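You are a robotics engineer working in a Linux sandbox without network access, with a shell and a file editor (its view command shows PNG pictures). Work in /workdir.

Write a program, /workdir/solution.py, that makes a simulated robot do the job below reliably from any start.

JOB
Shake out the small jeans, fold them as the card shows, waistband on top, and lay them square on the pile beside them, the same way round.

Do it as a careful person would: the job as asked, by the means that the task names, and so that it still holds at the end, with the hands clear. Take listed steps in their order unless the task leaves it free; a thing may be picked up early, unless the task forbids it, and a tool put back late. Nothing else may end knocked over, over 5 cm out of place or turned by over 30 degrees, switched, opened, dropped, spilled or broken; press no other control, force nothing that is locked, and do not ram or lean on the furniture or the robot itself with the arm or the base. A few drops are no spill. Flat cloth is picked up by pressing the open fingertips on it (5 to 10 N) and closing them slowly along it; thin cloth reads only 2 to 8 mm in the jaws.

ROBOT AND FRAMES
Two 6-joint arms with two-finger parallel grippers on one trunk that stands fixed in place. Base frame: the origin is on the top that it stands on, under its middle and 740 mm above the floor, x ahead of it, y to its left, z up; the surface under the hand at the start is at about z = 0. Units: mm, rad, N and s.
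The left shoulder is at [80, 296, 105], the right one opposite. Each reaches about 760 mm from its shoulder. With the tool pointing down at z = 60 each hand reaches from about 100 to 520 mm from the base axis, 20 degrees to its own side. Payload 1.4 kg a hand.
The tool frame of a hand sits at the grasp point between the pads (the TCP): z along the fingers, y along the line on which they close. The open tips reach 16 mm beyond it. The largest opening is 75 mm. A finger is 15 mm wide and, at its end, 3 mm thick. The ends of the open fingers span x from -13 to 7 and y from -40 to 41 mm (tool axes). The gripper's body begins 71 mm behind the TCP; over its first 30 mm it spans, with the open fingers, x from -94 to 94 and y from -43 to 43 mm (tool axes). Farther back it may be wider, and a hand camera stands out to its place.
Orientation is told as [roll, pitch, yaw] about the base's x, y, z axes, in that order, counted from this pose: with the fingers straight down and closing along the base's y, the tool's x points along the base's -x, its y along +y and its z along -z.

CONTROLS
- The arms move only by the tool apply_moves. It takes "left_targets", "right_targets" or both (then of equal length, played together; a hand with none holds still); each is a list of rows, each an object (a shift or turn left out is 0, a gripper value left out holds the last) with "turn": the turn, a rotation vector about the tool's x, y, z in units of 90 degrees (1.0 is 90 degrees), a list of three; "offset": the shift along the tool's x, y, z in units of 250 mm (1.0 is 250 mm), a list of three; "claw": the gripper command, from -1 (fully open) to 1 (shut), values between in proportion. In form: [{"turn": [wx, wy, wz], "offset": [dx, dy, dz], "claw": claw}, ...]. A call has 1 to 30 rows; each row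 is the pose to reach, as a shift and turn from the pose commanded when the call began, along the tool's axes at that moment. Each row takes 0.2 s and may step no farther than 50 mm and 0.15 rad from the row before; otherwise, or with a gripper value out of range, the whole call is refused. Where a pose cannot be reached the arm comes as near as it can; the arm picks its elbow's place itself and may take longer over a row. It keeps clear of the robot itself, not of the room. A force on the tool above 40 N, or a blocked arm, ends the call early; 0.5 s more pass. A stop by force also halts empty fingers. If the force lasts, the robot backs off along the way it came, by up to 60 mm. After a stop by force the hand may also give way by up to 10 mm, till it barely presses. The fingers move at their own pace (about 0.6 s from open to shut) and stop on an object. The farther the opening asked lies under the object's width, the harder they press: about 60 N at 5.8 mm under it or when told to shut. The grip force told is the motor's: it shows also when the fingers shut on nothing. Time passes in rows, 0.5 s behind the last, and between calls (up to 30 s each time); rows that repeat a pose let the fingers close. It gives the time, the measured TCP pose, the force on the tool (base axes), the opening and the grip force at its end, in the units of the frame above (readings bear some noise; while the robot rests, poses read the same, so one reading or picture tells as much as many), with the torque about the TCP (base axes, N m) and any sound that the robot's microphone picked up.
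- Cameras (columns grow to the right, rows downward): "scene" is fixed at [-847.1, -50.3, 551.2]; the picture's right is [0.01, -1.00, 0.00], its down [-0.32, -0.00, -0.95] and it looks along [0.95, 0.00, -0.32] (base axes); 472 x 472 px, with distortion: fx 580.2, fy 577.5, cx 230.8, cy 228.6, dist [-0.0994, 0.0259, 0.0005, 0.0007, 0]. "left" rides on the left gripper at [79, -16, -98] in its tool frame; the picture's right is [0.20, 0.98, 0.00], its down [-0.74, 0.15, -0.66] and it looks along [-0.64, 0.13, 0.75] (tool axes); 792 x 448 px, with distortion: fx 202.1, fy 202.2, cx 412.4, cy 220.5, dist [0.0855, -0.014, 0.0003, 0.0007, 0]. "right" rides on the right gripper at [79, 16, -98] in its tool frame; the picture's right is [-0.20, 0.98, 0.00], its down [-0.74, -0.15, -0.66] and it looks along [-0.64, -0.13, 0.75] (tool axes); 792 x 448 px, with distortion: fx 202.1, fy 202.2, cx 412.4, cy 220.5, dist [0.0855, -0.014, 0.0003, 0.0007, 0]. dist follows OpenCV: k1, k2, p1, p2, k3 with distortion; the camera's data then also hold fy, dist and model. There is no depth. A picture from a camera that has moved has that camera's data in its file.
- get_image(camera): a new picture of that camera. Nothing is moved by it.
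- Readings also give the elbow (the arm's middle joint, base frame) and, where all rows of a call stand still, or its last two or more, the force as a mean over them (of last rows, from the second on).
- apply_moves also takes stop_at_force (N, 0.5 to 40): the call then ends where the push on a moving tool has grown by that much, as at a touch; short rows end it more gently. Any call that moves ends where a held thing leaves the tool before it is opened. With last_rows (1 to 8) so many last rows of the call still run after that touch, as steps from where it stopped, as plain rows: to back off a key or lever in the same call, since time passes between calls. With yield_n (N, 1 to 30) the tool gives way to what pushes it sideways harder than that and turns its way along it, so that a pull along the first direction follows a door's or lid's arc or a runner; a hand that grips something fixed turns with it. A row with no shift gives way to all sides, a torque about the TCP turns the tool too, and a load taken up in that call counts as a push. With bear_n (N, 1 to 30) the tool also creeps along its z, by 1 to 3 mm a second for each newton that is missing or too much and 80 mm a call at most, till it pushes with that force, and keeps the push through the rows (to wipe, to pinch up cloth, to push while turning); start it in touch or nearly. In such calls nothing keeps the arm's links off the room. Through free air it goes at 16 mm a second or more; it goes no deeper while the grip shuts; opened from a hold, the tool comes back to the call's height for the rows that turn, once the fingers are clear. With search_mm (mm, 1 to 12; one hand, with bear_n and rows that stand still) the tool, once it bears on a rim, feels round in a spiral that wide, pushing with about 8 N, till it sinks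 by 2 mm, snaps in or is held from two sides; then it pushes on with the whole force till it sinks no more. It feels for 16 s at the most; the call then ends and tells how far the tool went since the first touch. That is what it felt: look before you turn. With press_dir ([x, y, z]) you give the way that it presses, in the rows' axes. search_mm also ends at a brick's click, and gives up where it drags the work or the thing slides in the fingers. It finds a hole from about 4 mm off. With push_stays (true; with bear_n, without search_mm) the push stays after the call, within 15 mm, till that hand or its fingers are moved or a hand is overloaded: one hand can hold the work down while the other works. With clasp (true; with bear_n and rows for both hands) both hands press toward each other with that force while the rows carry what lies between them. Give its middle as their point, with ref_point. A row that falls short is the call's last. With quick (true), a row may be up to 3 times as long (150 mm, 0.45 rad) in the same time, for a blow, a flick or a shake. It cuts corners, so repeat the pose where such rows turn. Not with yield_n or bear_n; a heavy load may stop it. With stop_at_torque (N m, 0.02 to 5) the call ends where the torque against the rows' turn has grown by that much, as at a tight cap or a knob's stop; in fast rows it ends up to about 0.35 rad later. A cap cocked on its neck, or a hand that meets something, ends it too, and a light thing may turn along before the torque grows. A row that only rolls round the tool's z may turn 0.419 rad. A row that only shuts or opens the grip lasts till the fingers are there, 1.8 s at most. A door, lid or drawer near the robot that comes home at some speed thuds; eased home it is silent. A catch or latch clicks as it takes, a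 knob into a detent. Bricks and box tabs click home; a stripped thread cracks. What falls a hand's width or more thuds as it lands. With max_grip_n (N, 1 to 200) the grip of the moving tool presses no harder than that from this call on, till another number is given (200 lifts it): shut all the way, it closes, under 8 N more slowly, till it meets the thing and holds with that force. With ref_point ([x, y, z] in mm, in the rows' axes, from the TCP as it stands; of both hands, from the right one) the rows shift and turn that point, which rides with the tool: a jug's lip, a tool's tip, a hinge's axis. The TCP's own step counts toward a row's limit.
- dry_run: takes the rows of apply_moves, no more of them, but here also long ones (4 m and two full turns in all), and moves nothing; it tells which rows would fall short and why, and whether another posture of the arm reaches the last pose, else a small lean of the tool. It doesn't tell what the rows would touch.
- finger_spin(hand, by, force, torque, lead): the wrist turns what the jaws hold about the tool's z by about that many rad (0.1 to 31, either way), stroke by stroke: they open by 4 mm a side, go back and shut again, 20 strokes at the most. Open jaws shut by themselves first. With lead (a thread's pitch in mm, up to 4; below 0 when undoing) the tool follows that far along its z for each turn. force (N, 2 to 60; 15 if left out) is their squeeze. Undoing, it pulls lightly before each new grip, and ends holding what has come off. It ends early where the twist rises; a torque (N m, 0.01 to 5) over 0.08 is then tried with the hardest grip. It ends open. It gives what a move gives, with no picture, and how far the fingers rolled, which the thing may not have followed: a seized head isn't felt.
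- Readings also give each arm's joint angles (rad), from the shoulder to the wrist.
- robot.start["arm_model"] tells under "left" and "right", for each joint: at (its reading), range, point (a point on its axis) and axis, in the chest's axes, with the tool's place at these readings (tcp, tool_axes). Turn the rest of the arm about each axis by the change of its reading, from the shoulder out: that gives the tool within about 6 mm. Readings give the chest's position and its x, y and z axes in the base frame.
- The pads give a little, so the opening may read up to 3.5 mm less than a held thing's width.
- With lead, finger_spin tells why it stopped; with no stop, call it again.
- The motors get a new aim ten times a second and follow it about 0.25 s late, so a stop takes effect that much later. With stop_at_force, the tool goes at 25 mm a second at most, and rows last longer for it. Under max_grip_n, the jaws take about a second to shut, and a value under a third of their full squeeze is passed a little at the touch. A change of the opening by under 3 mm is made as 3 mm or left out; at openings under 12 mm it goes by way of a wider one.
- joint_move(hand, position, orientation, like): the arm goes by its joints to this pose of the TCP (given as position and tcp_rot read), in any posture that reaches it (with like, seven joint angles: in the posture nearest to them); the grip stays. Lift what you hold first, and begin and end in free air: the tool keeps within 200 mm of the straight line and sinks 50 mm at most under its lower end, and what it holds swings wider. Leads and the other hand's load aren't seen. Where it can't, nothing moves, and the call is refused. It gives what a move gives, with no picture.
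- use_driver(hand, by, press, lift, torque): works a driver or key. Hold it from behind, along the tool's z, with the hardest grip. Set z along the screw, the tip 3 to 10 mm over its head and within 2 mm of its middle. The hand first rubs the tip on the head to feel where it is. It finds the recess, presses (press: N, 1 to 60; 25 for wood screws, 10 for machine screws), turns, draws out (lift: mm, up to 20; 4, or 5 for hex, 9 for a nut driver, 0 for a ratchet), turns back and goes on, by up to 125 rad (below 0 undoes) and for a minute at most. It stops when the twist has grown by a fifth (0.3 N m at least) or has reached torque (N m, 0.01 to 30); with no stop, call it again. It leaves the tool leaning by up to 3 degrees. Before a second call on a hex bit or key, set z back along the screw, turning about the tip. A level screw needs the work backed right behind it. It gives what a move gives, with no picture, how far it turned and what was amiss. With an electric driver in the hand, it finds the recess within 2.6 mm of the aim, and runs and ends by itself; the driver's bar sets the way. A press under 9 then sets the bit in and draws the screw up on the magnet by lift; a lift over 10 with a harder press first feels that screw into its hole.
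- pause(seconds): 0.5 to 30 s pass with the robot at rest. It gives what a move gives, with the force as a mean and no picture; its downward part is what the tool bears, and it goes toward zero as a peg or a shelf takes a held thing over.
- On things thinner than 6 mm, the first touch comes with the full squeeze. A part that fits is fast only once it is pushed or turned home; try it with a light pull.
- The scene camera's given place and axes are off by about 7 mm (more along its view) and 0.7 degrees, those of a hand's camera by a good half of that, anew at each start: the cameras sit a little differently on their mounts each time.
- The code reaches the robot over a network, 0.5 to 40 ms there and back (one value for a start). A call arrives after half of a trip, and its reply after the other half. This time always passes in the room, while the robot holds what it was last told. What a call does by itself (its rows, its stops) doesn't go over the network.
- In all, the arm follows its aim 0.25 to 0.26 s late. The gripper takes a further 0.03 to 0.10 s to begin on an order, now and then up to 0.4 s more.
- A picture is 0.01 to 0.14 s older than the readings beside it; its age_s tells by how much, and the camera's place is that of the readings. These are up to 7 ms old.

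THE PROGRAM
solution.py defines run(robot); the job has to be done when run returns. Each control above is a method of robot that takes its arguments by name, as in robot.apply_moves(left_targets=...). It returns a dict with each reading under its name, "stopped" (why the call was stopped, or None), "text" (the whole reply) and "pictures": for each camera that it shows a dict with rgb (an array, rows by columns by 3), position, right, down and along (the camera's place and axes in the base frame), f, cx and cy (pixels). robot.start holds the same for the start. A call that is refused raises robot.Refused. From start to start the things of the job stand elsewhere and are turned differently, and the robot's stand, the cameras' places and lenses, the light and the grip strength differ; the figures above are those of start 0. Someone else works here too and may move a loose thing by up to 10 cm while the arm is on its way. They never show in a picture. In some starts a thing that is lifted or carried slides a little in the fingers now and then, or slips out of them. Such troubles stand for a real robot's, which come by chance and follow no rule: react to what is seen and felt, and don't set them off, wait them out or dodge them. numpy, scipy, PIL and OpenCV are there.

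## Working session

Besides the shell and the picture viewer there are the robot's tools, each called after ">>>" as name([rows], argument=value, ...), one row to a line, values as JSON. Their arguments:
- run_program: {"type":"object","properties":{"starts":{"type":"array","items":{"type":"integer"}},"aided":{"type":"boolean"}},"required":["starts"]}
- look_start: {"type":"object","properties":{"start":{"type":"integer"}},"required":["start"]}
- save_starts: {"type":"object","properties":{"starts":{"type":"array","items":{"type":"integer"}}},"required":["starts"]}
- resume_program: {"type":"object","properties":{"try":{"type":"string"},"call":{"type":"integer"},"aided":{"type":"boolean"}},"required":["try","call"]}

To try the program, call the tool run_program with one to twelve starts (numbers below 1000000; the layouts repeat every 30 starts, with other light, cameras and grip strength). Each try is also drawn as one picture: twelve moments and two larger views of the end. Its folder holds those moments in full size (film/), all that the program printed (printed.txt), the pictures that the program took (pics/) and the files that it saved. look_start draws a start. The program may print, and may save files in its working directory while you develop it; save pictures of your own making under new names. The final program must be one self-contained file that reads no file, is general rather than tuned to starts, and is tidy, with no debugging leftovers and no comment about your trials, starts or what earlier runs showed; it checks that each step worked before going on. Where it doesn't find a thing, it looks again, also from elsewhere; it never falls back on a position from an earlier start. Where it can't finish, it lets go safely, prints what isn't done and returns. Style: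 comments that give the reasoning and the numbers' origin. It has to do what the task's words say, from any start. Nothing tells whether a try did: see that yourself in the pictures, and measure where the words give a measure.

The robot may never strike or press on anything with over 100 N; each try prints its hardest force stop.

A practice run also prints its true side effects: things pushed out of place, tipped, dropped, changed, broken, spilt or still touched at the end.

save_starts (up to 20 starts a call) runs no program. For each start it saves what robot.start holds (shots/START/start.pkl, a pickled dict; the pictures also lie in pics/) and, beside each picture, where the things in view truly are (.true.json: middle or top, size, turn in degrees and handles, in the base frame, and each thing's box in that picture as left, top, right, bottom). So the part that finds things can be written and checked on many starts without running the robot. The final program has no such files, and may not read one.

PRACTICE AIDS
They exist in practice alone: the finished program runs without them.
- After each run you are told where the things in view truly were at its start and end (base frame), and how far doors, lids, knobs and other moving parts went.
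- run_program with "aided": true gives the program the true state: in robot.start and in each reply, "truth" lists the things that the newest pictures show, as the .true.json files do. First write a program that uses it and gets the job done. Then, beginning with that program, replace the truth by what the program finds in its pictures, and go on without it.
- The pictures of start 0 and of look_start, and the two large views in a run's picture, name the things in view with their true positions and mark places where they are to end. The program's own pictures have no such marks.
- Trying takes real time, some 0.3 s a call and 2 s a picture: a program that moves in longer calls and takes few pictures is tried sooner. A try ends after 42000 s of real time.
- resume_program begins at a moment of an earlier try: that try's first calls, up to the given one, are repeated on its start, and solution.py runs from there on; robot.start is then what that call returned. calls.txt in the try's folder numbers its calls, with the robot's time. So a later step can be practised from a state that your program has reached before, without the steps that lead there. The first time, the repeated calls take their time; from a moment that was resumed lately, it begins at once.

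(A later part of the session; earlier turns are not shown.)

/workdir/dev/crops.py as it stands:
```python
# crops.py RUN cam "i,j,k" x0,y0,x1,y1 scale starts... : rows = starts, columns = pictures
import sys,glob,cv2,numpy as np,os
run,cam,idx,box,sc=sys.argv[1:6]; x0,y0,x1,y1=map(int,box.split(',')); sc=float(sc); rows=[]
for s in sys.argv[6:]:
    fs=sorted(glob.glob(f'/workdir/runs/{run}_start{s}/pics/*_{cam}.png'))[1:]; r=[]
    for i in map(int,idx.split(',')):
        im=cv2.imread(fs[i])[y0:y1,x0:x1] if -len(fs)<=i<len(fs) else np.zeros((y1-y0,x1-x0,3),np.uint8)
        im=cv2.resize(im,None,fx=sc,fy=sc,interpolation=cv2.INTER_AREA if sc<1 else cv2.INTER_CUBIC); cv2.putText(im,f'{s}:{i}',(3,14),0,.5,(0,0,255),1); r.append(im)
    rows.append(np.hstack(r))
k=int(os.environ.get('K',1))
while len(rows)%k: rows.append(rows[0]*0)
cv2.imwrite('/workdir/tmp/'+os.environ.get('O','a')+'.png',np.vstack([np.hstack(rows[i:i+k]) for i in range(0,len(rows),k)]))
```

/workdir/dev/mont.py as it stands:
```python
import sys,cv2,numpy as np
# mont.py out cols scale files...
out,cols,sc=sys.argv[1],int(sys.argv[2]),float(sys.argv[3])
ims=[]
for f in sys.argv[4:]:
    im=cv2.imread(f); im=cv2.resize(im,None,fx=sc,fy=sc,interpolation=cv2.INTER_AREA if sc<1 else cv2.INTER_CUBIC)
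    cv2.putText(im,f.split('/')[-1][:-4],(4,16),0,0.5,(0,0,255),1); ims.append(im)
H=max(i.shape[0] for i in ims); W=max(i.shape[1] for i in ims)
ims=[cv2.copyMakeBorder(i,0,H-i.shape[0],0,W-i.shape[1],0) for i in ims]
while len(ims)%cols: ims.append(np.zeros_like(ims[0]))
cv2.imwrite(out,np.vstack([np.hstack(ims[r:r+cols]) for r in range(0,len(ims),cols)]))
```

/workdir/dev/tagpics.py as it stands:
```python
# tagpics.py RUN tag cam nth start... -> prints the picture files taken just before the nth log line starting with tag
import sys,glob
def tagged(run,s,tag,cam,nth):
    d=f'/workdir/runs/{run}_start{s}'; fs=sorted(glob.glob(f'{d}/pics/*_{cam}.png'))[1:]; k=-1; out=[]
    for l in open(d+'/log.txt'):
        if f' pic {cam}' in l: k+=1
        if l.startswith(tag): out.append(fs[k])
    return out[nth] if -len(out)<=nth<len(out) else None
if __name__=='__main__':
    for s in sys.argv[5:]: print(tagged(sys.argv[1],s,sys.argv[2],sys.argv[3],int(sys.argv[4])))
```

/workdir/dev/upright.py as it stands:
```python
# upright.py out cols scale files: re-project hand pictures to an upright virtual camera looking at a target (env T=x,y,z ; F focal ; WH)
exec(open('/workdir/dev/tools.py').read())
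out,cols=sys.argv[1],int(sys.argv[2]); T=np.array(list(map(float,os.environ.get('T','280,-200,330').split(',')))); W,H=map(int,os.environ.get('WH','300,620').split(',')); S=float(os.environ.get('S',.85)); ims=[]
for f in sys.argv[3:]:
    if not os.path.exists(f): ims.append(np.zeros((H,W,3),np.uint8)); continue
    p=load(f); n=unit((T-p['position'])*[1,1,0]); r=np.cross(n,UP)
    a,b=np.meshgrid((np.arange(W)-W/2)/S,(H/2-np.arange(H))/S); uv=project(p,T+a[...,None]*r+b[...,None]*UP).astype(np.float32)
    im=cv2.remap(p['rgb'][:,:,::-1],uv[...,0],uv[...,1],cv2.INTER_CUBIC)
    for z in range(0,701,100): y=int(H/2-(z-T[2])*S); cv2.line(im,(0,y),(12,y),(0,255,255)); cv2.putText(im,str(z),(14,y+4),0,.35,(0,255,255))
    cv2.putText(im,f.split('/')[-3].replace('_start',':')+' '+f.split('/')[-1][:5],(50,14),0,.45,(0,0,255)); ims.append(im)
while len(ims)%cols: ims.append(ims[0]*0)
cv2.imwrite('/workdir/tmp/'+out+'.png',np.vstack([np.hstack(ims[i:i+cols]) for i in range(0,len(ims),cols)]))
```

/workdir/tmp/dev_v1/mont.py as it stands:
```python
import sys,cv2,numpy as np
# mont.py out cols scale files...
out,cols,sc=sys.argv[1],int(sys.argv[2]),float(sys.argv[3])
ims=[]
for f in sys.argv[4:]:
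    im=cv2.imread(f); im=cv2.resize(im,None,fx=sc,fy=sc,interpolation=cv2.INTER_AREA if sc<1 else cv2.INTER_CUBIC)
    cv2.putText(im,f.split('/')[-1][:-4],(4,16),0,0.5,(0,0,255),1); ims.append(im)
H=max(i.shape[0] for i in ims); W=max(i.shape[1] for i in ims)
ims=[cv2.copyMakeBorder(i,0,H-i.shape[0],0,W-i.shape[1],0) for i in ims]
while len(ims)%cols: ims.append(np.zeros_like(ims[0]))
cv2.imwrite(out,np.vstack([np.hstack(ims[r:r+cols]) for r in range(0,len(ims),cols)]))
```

View /workdir/tmp/a.png

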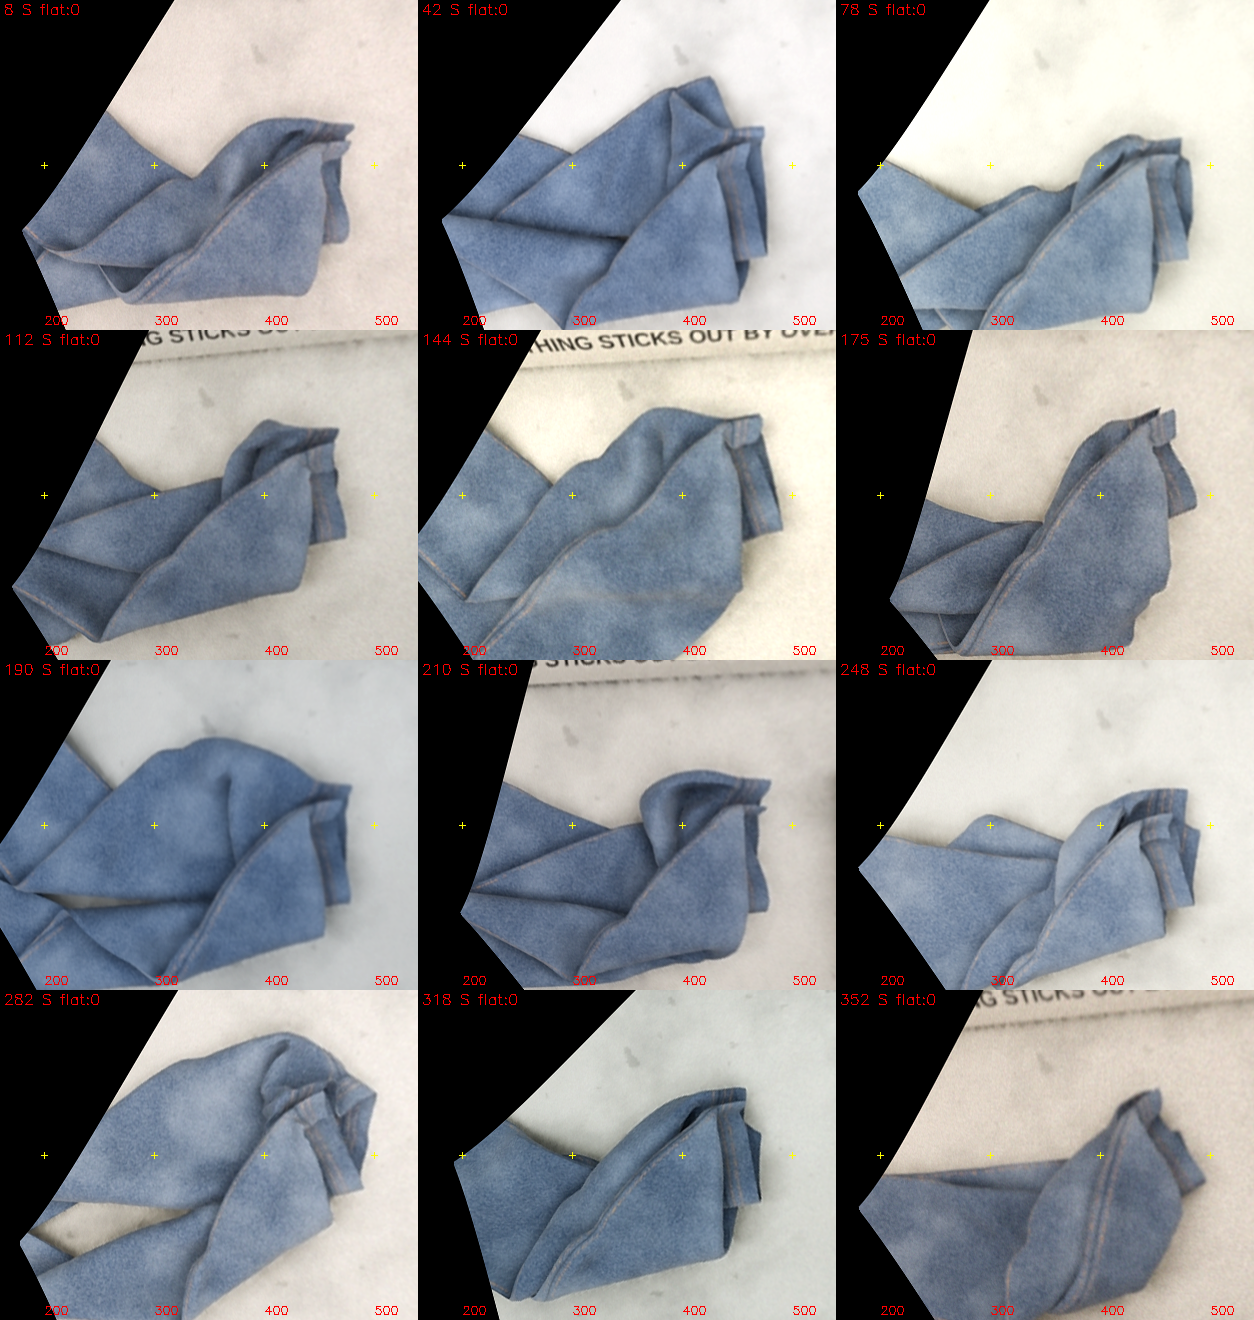

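View /workdir/tmp/b.png

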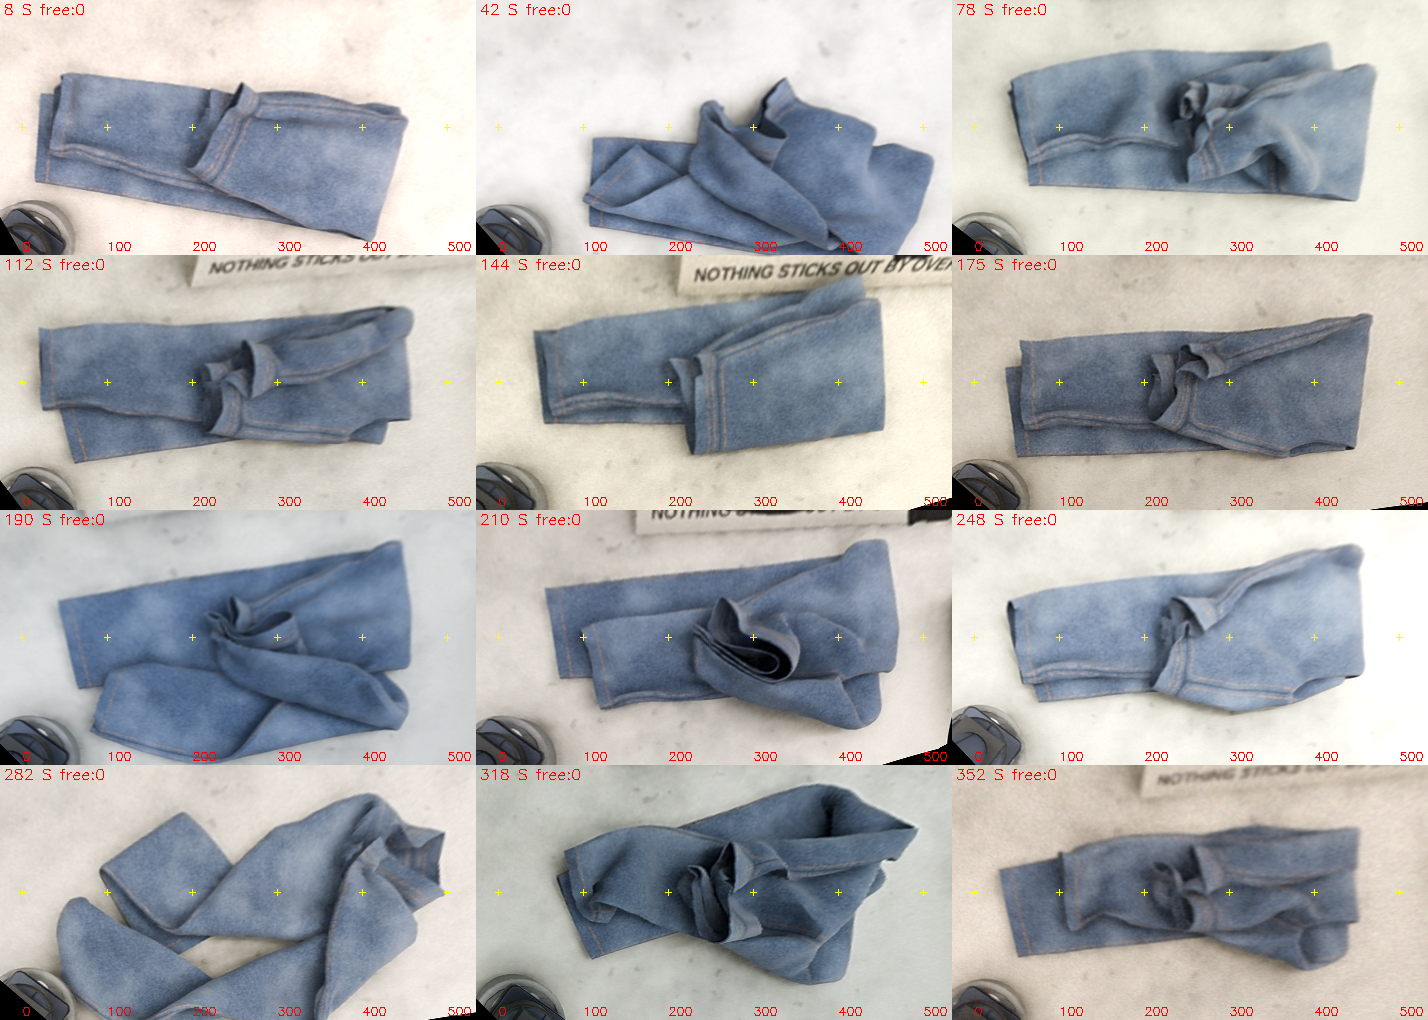

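```bash
cd /workdir
python3 dev/crops.py 022 right "9,10,11,12" 270,90,600,290 1.05 8 78 144 190 248 318 && for s in 8 78 144 190 248 318; do echo == $s; grep -E "^(SEEN [23456]|HELD (B|both)|LAY|HANG)" runs/022_start$s/log.txt | cut -c1-130; done
```

```text
== 8
HELD B 4.0 err [ 7.1 -2.2 -1.1] tilt 8.5
HANG [[7, -11, -7], [39, 13, -178], [16, 10, -75]] 3.6
LAY 213.0 [[453, -98, 24], [466, -103, 33], [431, 106, 5], [449, -9, 7]] 0.42
SEEN 2 [442, 130, 0] [[424, 86, 56], [436, 84, 68], [433, 120, 7], [449, 19, 18]]
SEEN 3 [440, 138, 0] [[428, 102, 33], [440, 103, 46], [435, 127, 6], [452, 25, 17]]
SEEN 4 [425, 139, 0] [[428, 103, 10], [439, 104, 23], [436, 127, 11], [453, 29, 18]]
SEEN 5 [429, 104, 0] [[422, 117, 2], [439, 108, 24], [438, 122, 8], [451, 20, 17]]
HELD both 8.6 err [ 5.2  1.5 -2.9]
SEEN 6 [443, 88, 0] [[425, 111, 3], [438, 118, 27], [436, 119, 14], [453, 37, 18]]
== 78
HELD B 5.4 err [10.5 -1.8 -4.1] tilt 8.0
HANG [[11, -2, -4], [45, 23, -175], [20, 17, -73]] 5.3
LAY 213.0 [[452, -97, 23], [460, -100, 36], [449, 111, 7], [453, -6, 8]] 0.45
SEEN 2 [457, 146, 0] [[440, 95, 54], [453, 94, 70], [453, 136, 7], [463, 29, 17]]
SEEN 3 [458, 160, 0] [[442, 119, 32], [456, 121, 49], [455, 149, 5], [469, 43, 16]]
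SEEN 4 [458, 160, 0] [[443, 121, 6], [457, 123, 23], [457, 148, 10], [468, 44, 18]]
SEEN 5 [421, 157, 0] [[437, 136, -1], [456, 121, 17], [460, 140, 8], [466, 32, 19]]
HELD both 7.8 err [ 6.   1.7 -4.7]
SEEN 6 [457, 103, 0] [[439, 127, 1], [454, 132, 18], [457, 137, 16], [468, 42, 19]]
== 144
HELD B 4.2 err [ 7.  -2.3  0.9] tilt 9.4
HANG [[7, -6, -12], [33, 31, -185], [11, 21, -82]] 3.8
LAY 207.0 [[452, -97, 23], [460, -100, 30], [433, 104, 4], [447, -7, 8]] 0.43
SEEN 2 [443, 131, 0] [[428, 86, 54], [441, 87, 65], [436, 117, 3], [448, 21, 15]]
SEEN 3 [438, 140, 0] [[429, 104, 31], [442, 107, 43], [438, 131, 5], [450, 29, 16]]
SEEN 4 [429, 141, 0] [[431, 106, 11], [443, 109, 24], [438, 132, 7], [450, 32, 17]]
SEEN 5 [453, 88, 0] [[425, 120, 4], [445, 111, 24], [441, 127, 6], [450, 21, 17]]
HELD both 7.8 err [ 5.5 -0.9 -0.7]
SEEN 6 [459, 86, 0] [[428, 113, 5], [442, 121, 28], [439, 121, 13], [453, 41, 17]]
== 190
HELD B 5.7 err [ 5.3 -0.5  0.6] tilt 8.8
HANG [[2, -9, -9], [32, 24, -180], [10, 17, -78]] 3.5
LAY 182.0 [[453, -96, 24], [458, -102, 35], [424, 74, 2], [449, -8, 12]] 0.42
SEEN 2 [449, 106, 0] [[434, 66, 56], [442, 64, 69], [424, 75, 2], [448, 14, 7]]
SEEN 3 [442, 110, 0] [[435, 78, 32], [442, 80, 46], [424, 75, 1], [451, 17, 8]]
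SEEN 4 [438, 112, 0] [[436, 79, 14], [442, 81, 29], [424, 75, 1], [453, 18, 8]]
SEEN 5 [419, 119, 0] [[431, 93, 5], [445, 84, 28], [424, 69, 1], [451, 8, 8]]
HELD both 7.3 err [2.1 0.3 3.1]
SEEN 6 [461, 57, 0] [[434, 83, 9], [441, 94, 32], [421, 77, 1], [453, 23, 10]]
== 248
HELD B 5.4 err [ 7.2 -0.8 -2.5] tilt 8.6
HANG [[6, -12, -6], [47, 15, -176], [16, 9, -76]] 5.2
LAY 191.0 [[453, -98, 24], [465, -103, 36], [440, 83, 2], [457, -10, 13]] 0.43
SEEN 2 [451, 107, 0] [[440, 66, 54], [453, 64, 70], [440, 83, 2], [458, 13, 7]]
SEEN 3 [433, 123, 0] [[437, 79, 32], [449, 80, 49], [440, 83, 2], [460, 14, 8]]
SEEN 4 [439, 116, 0] [[439, 82, 10], [450, 83, 27], [440, 82, 1], [461, 13, 10]]
SEEN 5 [420, 122, 0] [[432, 95, 4], [450, 79, 21], [443, 69, 1], [459, -2, 10]]
HELD both 7.2 err [ 2.7  0.2 -0.2]
SEEN 6 [457, 62, 0] [[436, 85, 6], [447, 89, 21], [440, 76, 1], [461, 8, 12]]
== 318
HELD B 3.6 err [ 7.4 -3.8 -1.4] tilt 7.9
HANG [[9, -1, -6], [33, 33, -201], [20, 26, -102]] 3.6
LAY 218.0 [[454, -99, 25], [462, -98, 31], [390, 107, 14], [431, 8, 17]] 0.38
SEEN 2 [402, 136, 0] [[391, 97, 57], [404, 98, 64], [385, 127, 15], [430, 31, 14]]
SEEN 3 [394, 139, 0] [[387, 109, 31], [400, 112, 39], [386, 133, 13], [430, 34, 16]]
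SEEN 4 [375, 131, 0] [[388, 111, 7], [401, 114, 16], [388, 129, 15], [429, 37, 21]]
SEEN 5 [407, 91, 0] [[382, 123, 1], [400, 112, 12], [385, 129, 11], [429, 27, 18]]
HELD both 5.5 err [ 2.6  0.7 -4.1]
SEEN 6 [410, 86, 0] [[386, 114, 2], [397, 122, 16], [385, 122, 20], [427, 42, 23]]
```

View /workdir/tmp/a.png

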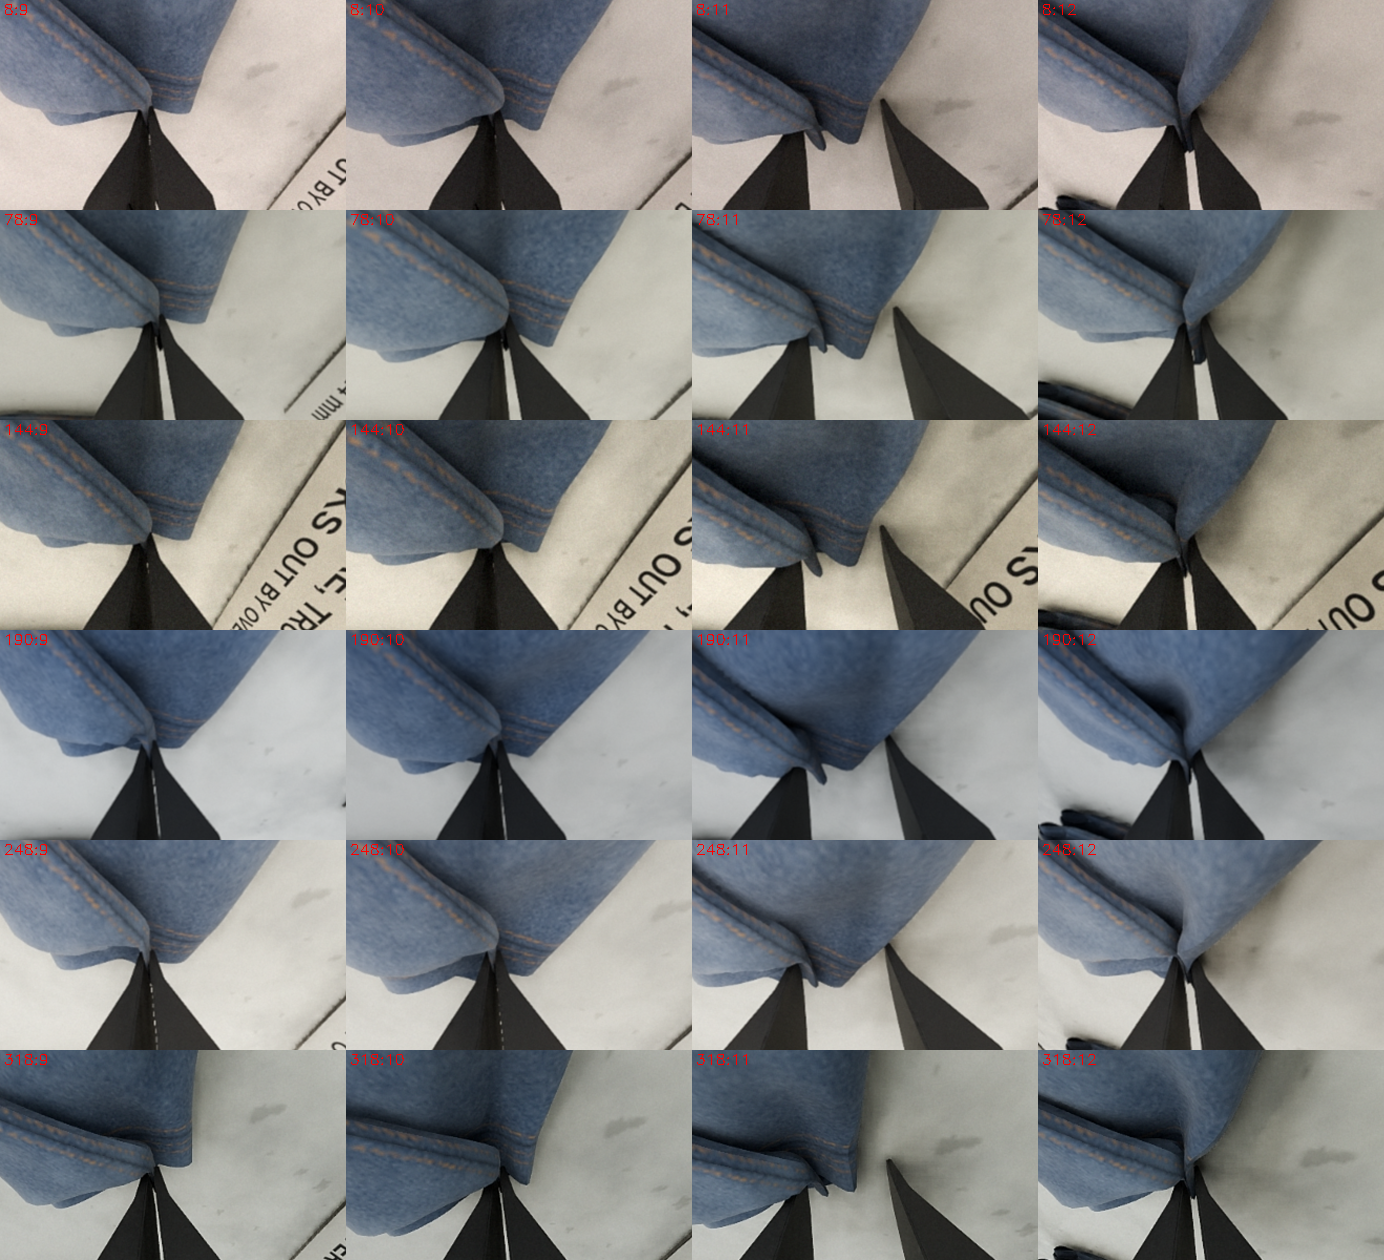

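```bash
cd /workdir && K=3 python3 dev/crops.py 022 right "-3" 290,160,450,270 2.8 8 78 144 190 248 318 && O=b G=1.2 S=3.2 B=410,510,75 K=4 Z=22 python3 dev/pv.py 023 "S flat:0" L 8 42 78 112 144 175 248 318
```

```text
(no output)
```

View /workdir/tmp/a.png

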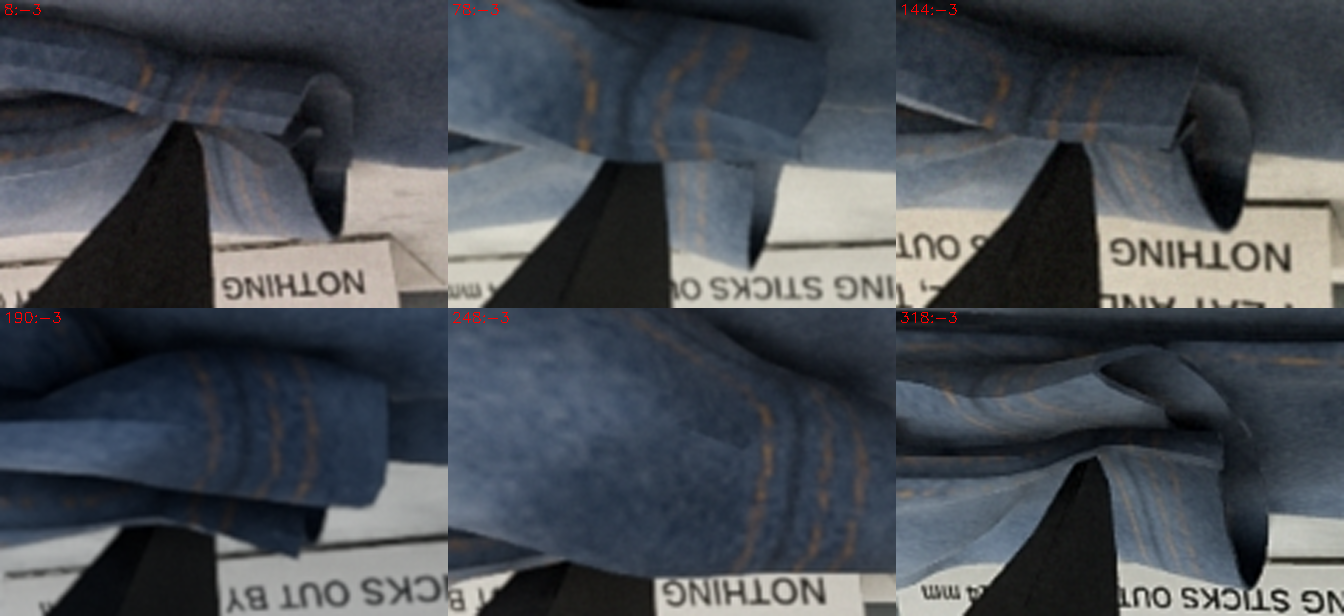

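View /workdir/tmp/b.png

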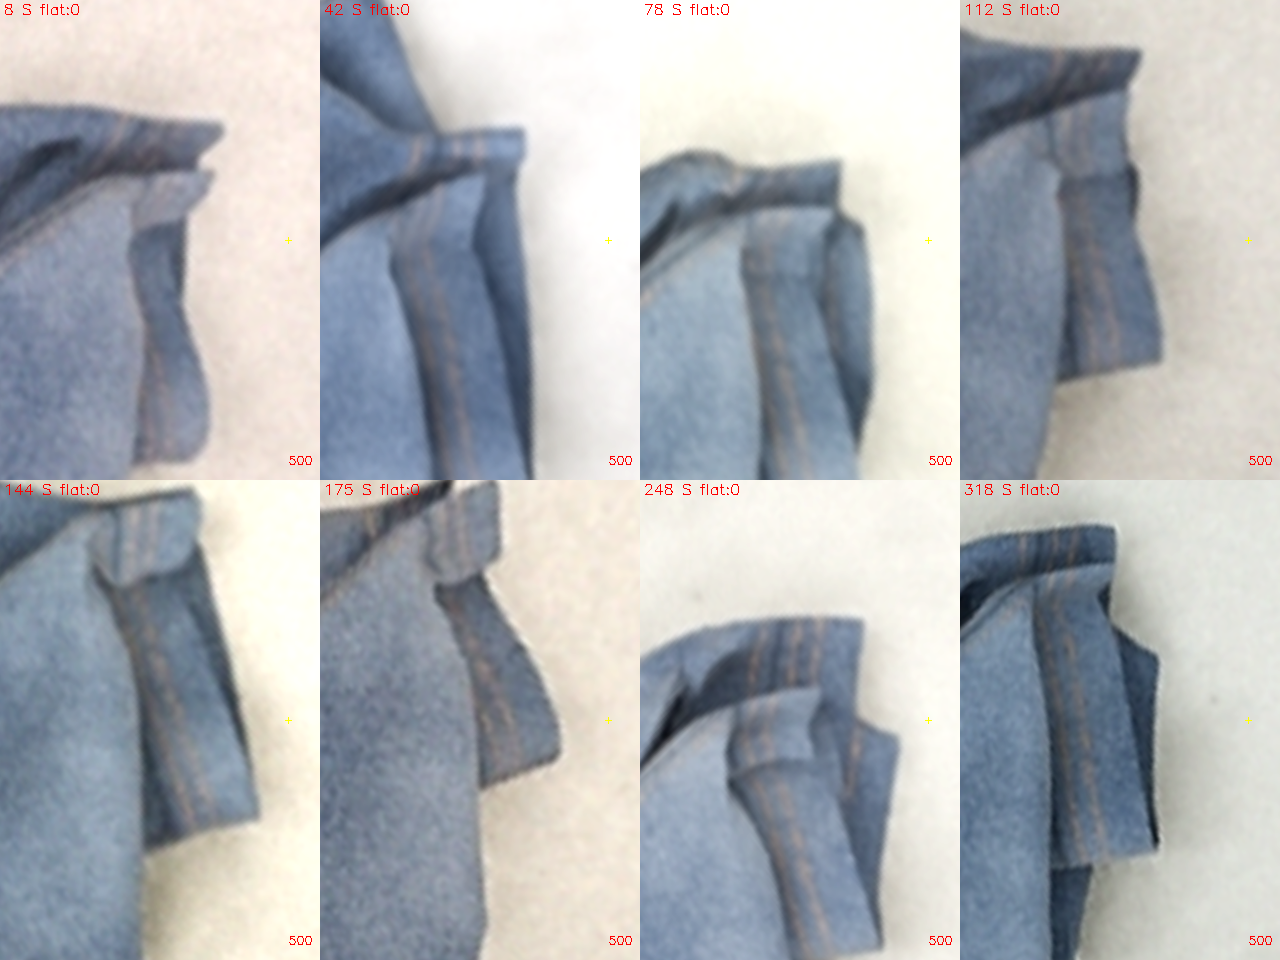

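```bash
cd /workdir && sed -n 1,56p dev/e13.py | grep -n "take_corner\|N%\|N//" ; for r in 019 020 021 022 023; do echo "run $r"; for s in 8 42 78 112 144 175 190 210 248 282 318 352; do f=runs/${r}_start$s/log.txt; [ -f $f ] && echo "$s $(grep -m1 '^HELD B' $f | sed 's/tilt.*//;s/  */ /g') $(grep -m1 ^HANG $f | cut -c1-70) $(grep -m1 ^LAY $f | cut -c1-14)"; done; done | awk 'NR<=13 || NR>39'
```

```text
10:def take_corner(rig,c,w,n,sg,d,h,s=12.):
42:        sg=(0,20)[(N//4+k)%2]; d=(22,30)[N//2%2]; h=(0,2.5)[N%2]; log('TRY',sg,d,h,c.round(),truth3(rig)[0])
43:        q,i=take_corner(rig,c,w,n,sg,d,h)
54:    q=corners(rig,(A if (A-B)[:2]@b>0 else B)[:2],b,left_of(b),(6,8.5)[N//2%2],(0,.6)[N%2]); rig.follow({side:q})
55:    Z=[(35,110,45),(15,110,45),(35,95,70)]; zlays(rig,[Z[N%3],Z[(N+1)%3]])
run 019
8 HELD B 3.6 err [ 5.8 -3.2 -0.4]  HANG [[6, -7, -6], [48, 16, -186], [21, 10, -86]] 3.3 LAY 0 101.0 [[
42 HELD B 5.5 err [ 6.7 -2.1 -2.6]  HANG [[6, -7, -4], [44, 8, -184], [18, 10, -83]] 3.5 LAY 1 125.0 [[
78 HELD B 5.0 err [ 6. -1. -4.2]  HANG [[5, -4, -6], [51, 9, -172], [22, 16, -75]] 4.8 LAY 2 168.0 [[
112 HELD B 5.9 err [ 6.2 -2.5 1.2]  HANG [[5, -4, -9], [43, 30, -177], [14, 25, -76]] 3.6 LAY 3 205.0 [[
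144 HELD B 4.0 err [ 5.7 -1.6 0.3]  HANG [[0, 5, -8], [22, -42, -206], [15, -23, -111]] 3.6 LAY 0 137.0 [[
175 HELD B 3.8 err [ 6.2 -1.4 -0.9]  HANG [[3, 0, -3], [27, -44, -198], [21, -22, -102]] 3.6 LAY 1 156.0 [[
190 HELD B 5.1 err [ 5.5 -0.4 0.4]  HANG [[-1, -3, -8], [46, 3, -188], [19, 8, -88]] 5.1 LAY 2 156.0 [[
210 HELD B 6.6 err [ 6.3 -2.6 -1.8]  HANG [[4, -8, -8], [43, -2, -187], [21, 2, -87]] 5.7 LAY 3 168.0 [[
248 HELD B 3.2 err [ 6.2 -2.3 -4.4]  HANG [[4, -6, -1], [44, 23, -182], [19, 13, -84]] 3.1 LAY 0 149.0 [[
282 HELD B 3.4 err [ 6.8 -1.7 -2.3]  HANG [[5, -7, -3], [48, 15, -183], [20, 10, -83]] 3.4 LAY 1 115.0 [[
318 HELD B 4.5 err [ 5.5 -1.4 -3.5]  HANG [[2, -6, -4], [46, -3, -175], [20, 7, -77]] 4.5 LAY 2 162.0 [[
352 HELD B 5.2 err [ 5.1 -1.5 1.1]  HANG [[2, -5, -10], [49, 1, -177], [18, 8, -79]] 5.2 LAY 3 168.0 [[
run 022
8 HELD B 4.0 err [ 7.1 -2.2 -1.1]  HANG [[7, -11, -7], [39, 13, -178], [16, 10, -75]] 3.6 LAY 213.0 [[45
42 HELD B 4.0 err [ 4.5 -1.5 -0.9]  HANG [[8, -9, -7], [35, 25, -179], [14, 15, -77]] 3.8 LAY 213.0 [[45
78 HELD B 5.4 err [10.5 -1.8 -4.1]  HANG [[11, -2, -4], [45, 23, -175], [20, 17, -73]] 5.3 LAY 213.0 [[45
112 HELD B 5.6 err [ 5.7 -1.4 1.3]  HANG [[7, -2, -12], [43, 24, -184], [16, 18, -82]] 5.0 LAY 189.0 [[45
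144 HELD B 4.2 err [ 7. -2.3 0.9]  HANG [[7, -6, -12], [33, 31, -185], [11, 21, -82]] 3.8 LAY 207.0 [[45
175 HELD B 4.2 err [ 5.8 -2.1 -1.6]  HANG [[11, -7, -5], [39, 24, -177], [18, 17, -74]] 3.6 LAY 197.0 [[45
190 HELD B 5.7 err [ 5.3 -0.5 0.6]  HANG [[2, -9, -9], [32, 24, -180], [10, 17, -78]] 3.5 LAY 182.0 [[45
210 HELD B 3.1 err [ 7.2 -3.3 -1.3]  HANG [[9, 1, -4], [33, 26, -201], [20, 25, -100]] 2.9 LAY 214.0 [[45
248 HELD B 5.4 err [ 7.2 -0.8 -2.5]  HANG [[6, -12, -6], [47, 15, -176], [16, 9, -76]] 5.2 LAY 191.0 [[45
282 HELD B 5.3 err [ 5.5 -2.1 0.3]  HANG [[8, -9, -9], [46, 17, -182], [18, 10, -81]] 5.0 LAY 182.0 [[45
318 HELD B 3.6 err [ 7.4 -3.8 -1.4]  HANG [[9, -1, -6], [33, 33, -201], [20, 26, -102]] 3.6 LAY 218.0 [[45
352 HELD B 4.0 err [ 8.1 -2. 1.2]  HANG [[8, 5, -9], [42, -4, -204], [28, 3, -108]] 3.6 LAY 221.0 [[45
run 023
8 HELD B 4.0 err [ 7.1 -0.8 -0.3]  HANG [[5, -12, -7], [36, 20, -178], [12, 12, -76]] 3.6 LAY 214.0 [[45
42 HELD B 5.0 err [ 7.6 -2.3 -2. ]  HANG [[9, -4, -4], [43, -14, -190], [27, 0, -94]] 3.0 LAY 226.0 [[45
78 HELD B 5.3 err [ 7.3 -0.5 -0.7]  HANG [[11, -1, -8], [48, 23, -182], [21, 17, -80]] 5.0 LAY 182.0 [[45
112 HELD B 5.6 err [ 6.8 -1.3 0.6]  HANG [[6, -2, -10], [41, 24, -182], [15, 19, -80]] 5.3 LAY 181.0 [[45
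144 HELD B 4.0 err [ 6.7 -1.8 1. ]  HANG [[7, -5, -13], [35, 28, -186], [13, 20, -83]] 3.6 LAY 209.0 [[45
175 HELD B 4.0 err [ 6.4 -2.2 -1.5]  HANG [[11, -10, -7], [40, 23, -178], [18, 14, -76]] 3.8 LAY 192.0 [[45
190 HELD B 4.1 err [ 5.1 -0.3 1.3]  HANG [[5, -5, -10], [26, 32, -183], [9, 22, -80]] 3.5 LAY 211.0 [[45
210 HELD B 3.1 err [ 9. -2.6 -1.9]  HANG [[10, 0, -4], [43, 16, -198], [26, 14, -99]] 2.9 LAY 222.0 [[45
248 HELD B 5.0 err [ 7.2 -0.7 -1.9]  HANG [[5, -13, -6], [44, 9, -180], [17, 8, -79]] 4.7 LAY 189.0 [[45
282 HELD B 5.3 err [ 7. -1. -1.]  HANG [[6, -11, -8], [47, 14, -178], [18, 9, -77]] 5.0 LAY 174.0 [[45
318 HELD B 4.4 err [ 6.9 -1.1 -2.8]  HANG [[7, -3, -3], [44, 19, -201], [25, 12, -103]] 4.2 LAY 201.0 [[45
352 HELD B 4.0 err [ 6.3 -1.5 0.3]  HANG [[5, 0, -9], [31, 33, -181], [12, 25, -78]] 3.6 LAY 188.0 [[45
```

```bash
cd /workdir && F=""; for s in 8 78 144 318; do F="$F $(python3 dev/tagpics.py 022 'S hem' left 1 $s)"; done; T=252,-107,260 WH=330,620 S=1.1 python3 dev/upright.py a 4 $F; F=""; for s in 8 78 144 318; do F="$F $(python3 dev/tagpics.py 022 'S mid' left 1 $s)"; done; T=385,-290,110 WH=330,520 S=1.4 python3 dev/upright.py b 4 $F; python3 -c "
import cv2,numpy as np
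cv2.imwrite('tmp/a.png',np.vstack([cv2.imread('tmp/a.png'),cv2.imread('tmp/b.png')]))"; python3 dev/mont.py tmp/b.png 3 0.9 $(for s in 42 175 352; do python3 dev/tagpics.py 022 'S hang' scene 0 $s; done)
```

```text
(no output)
```

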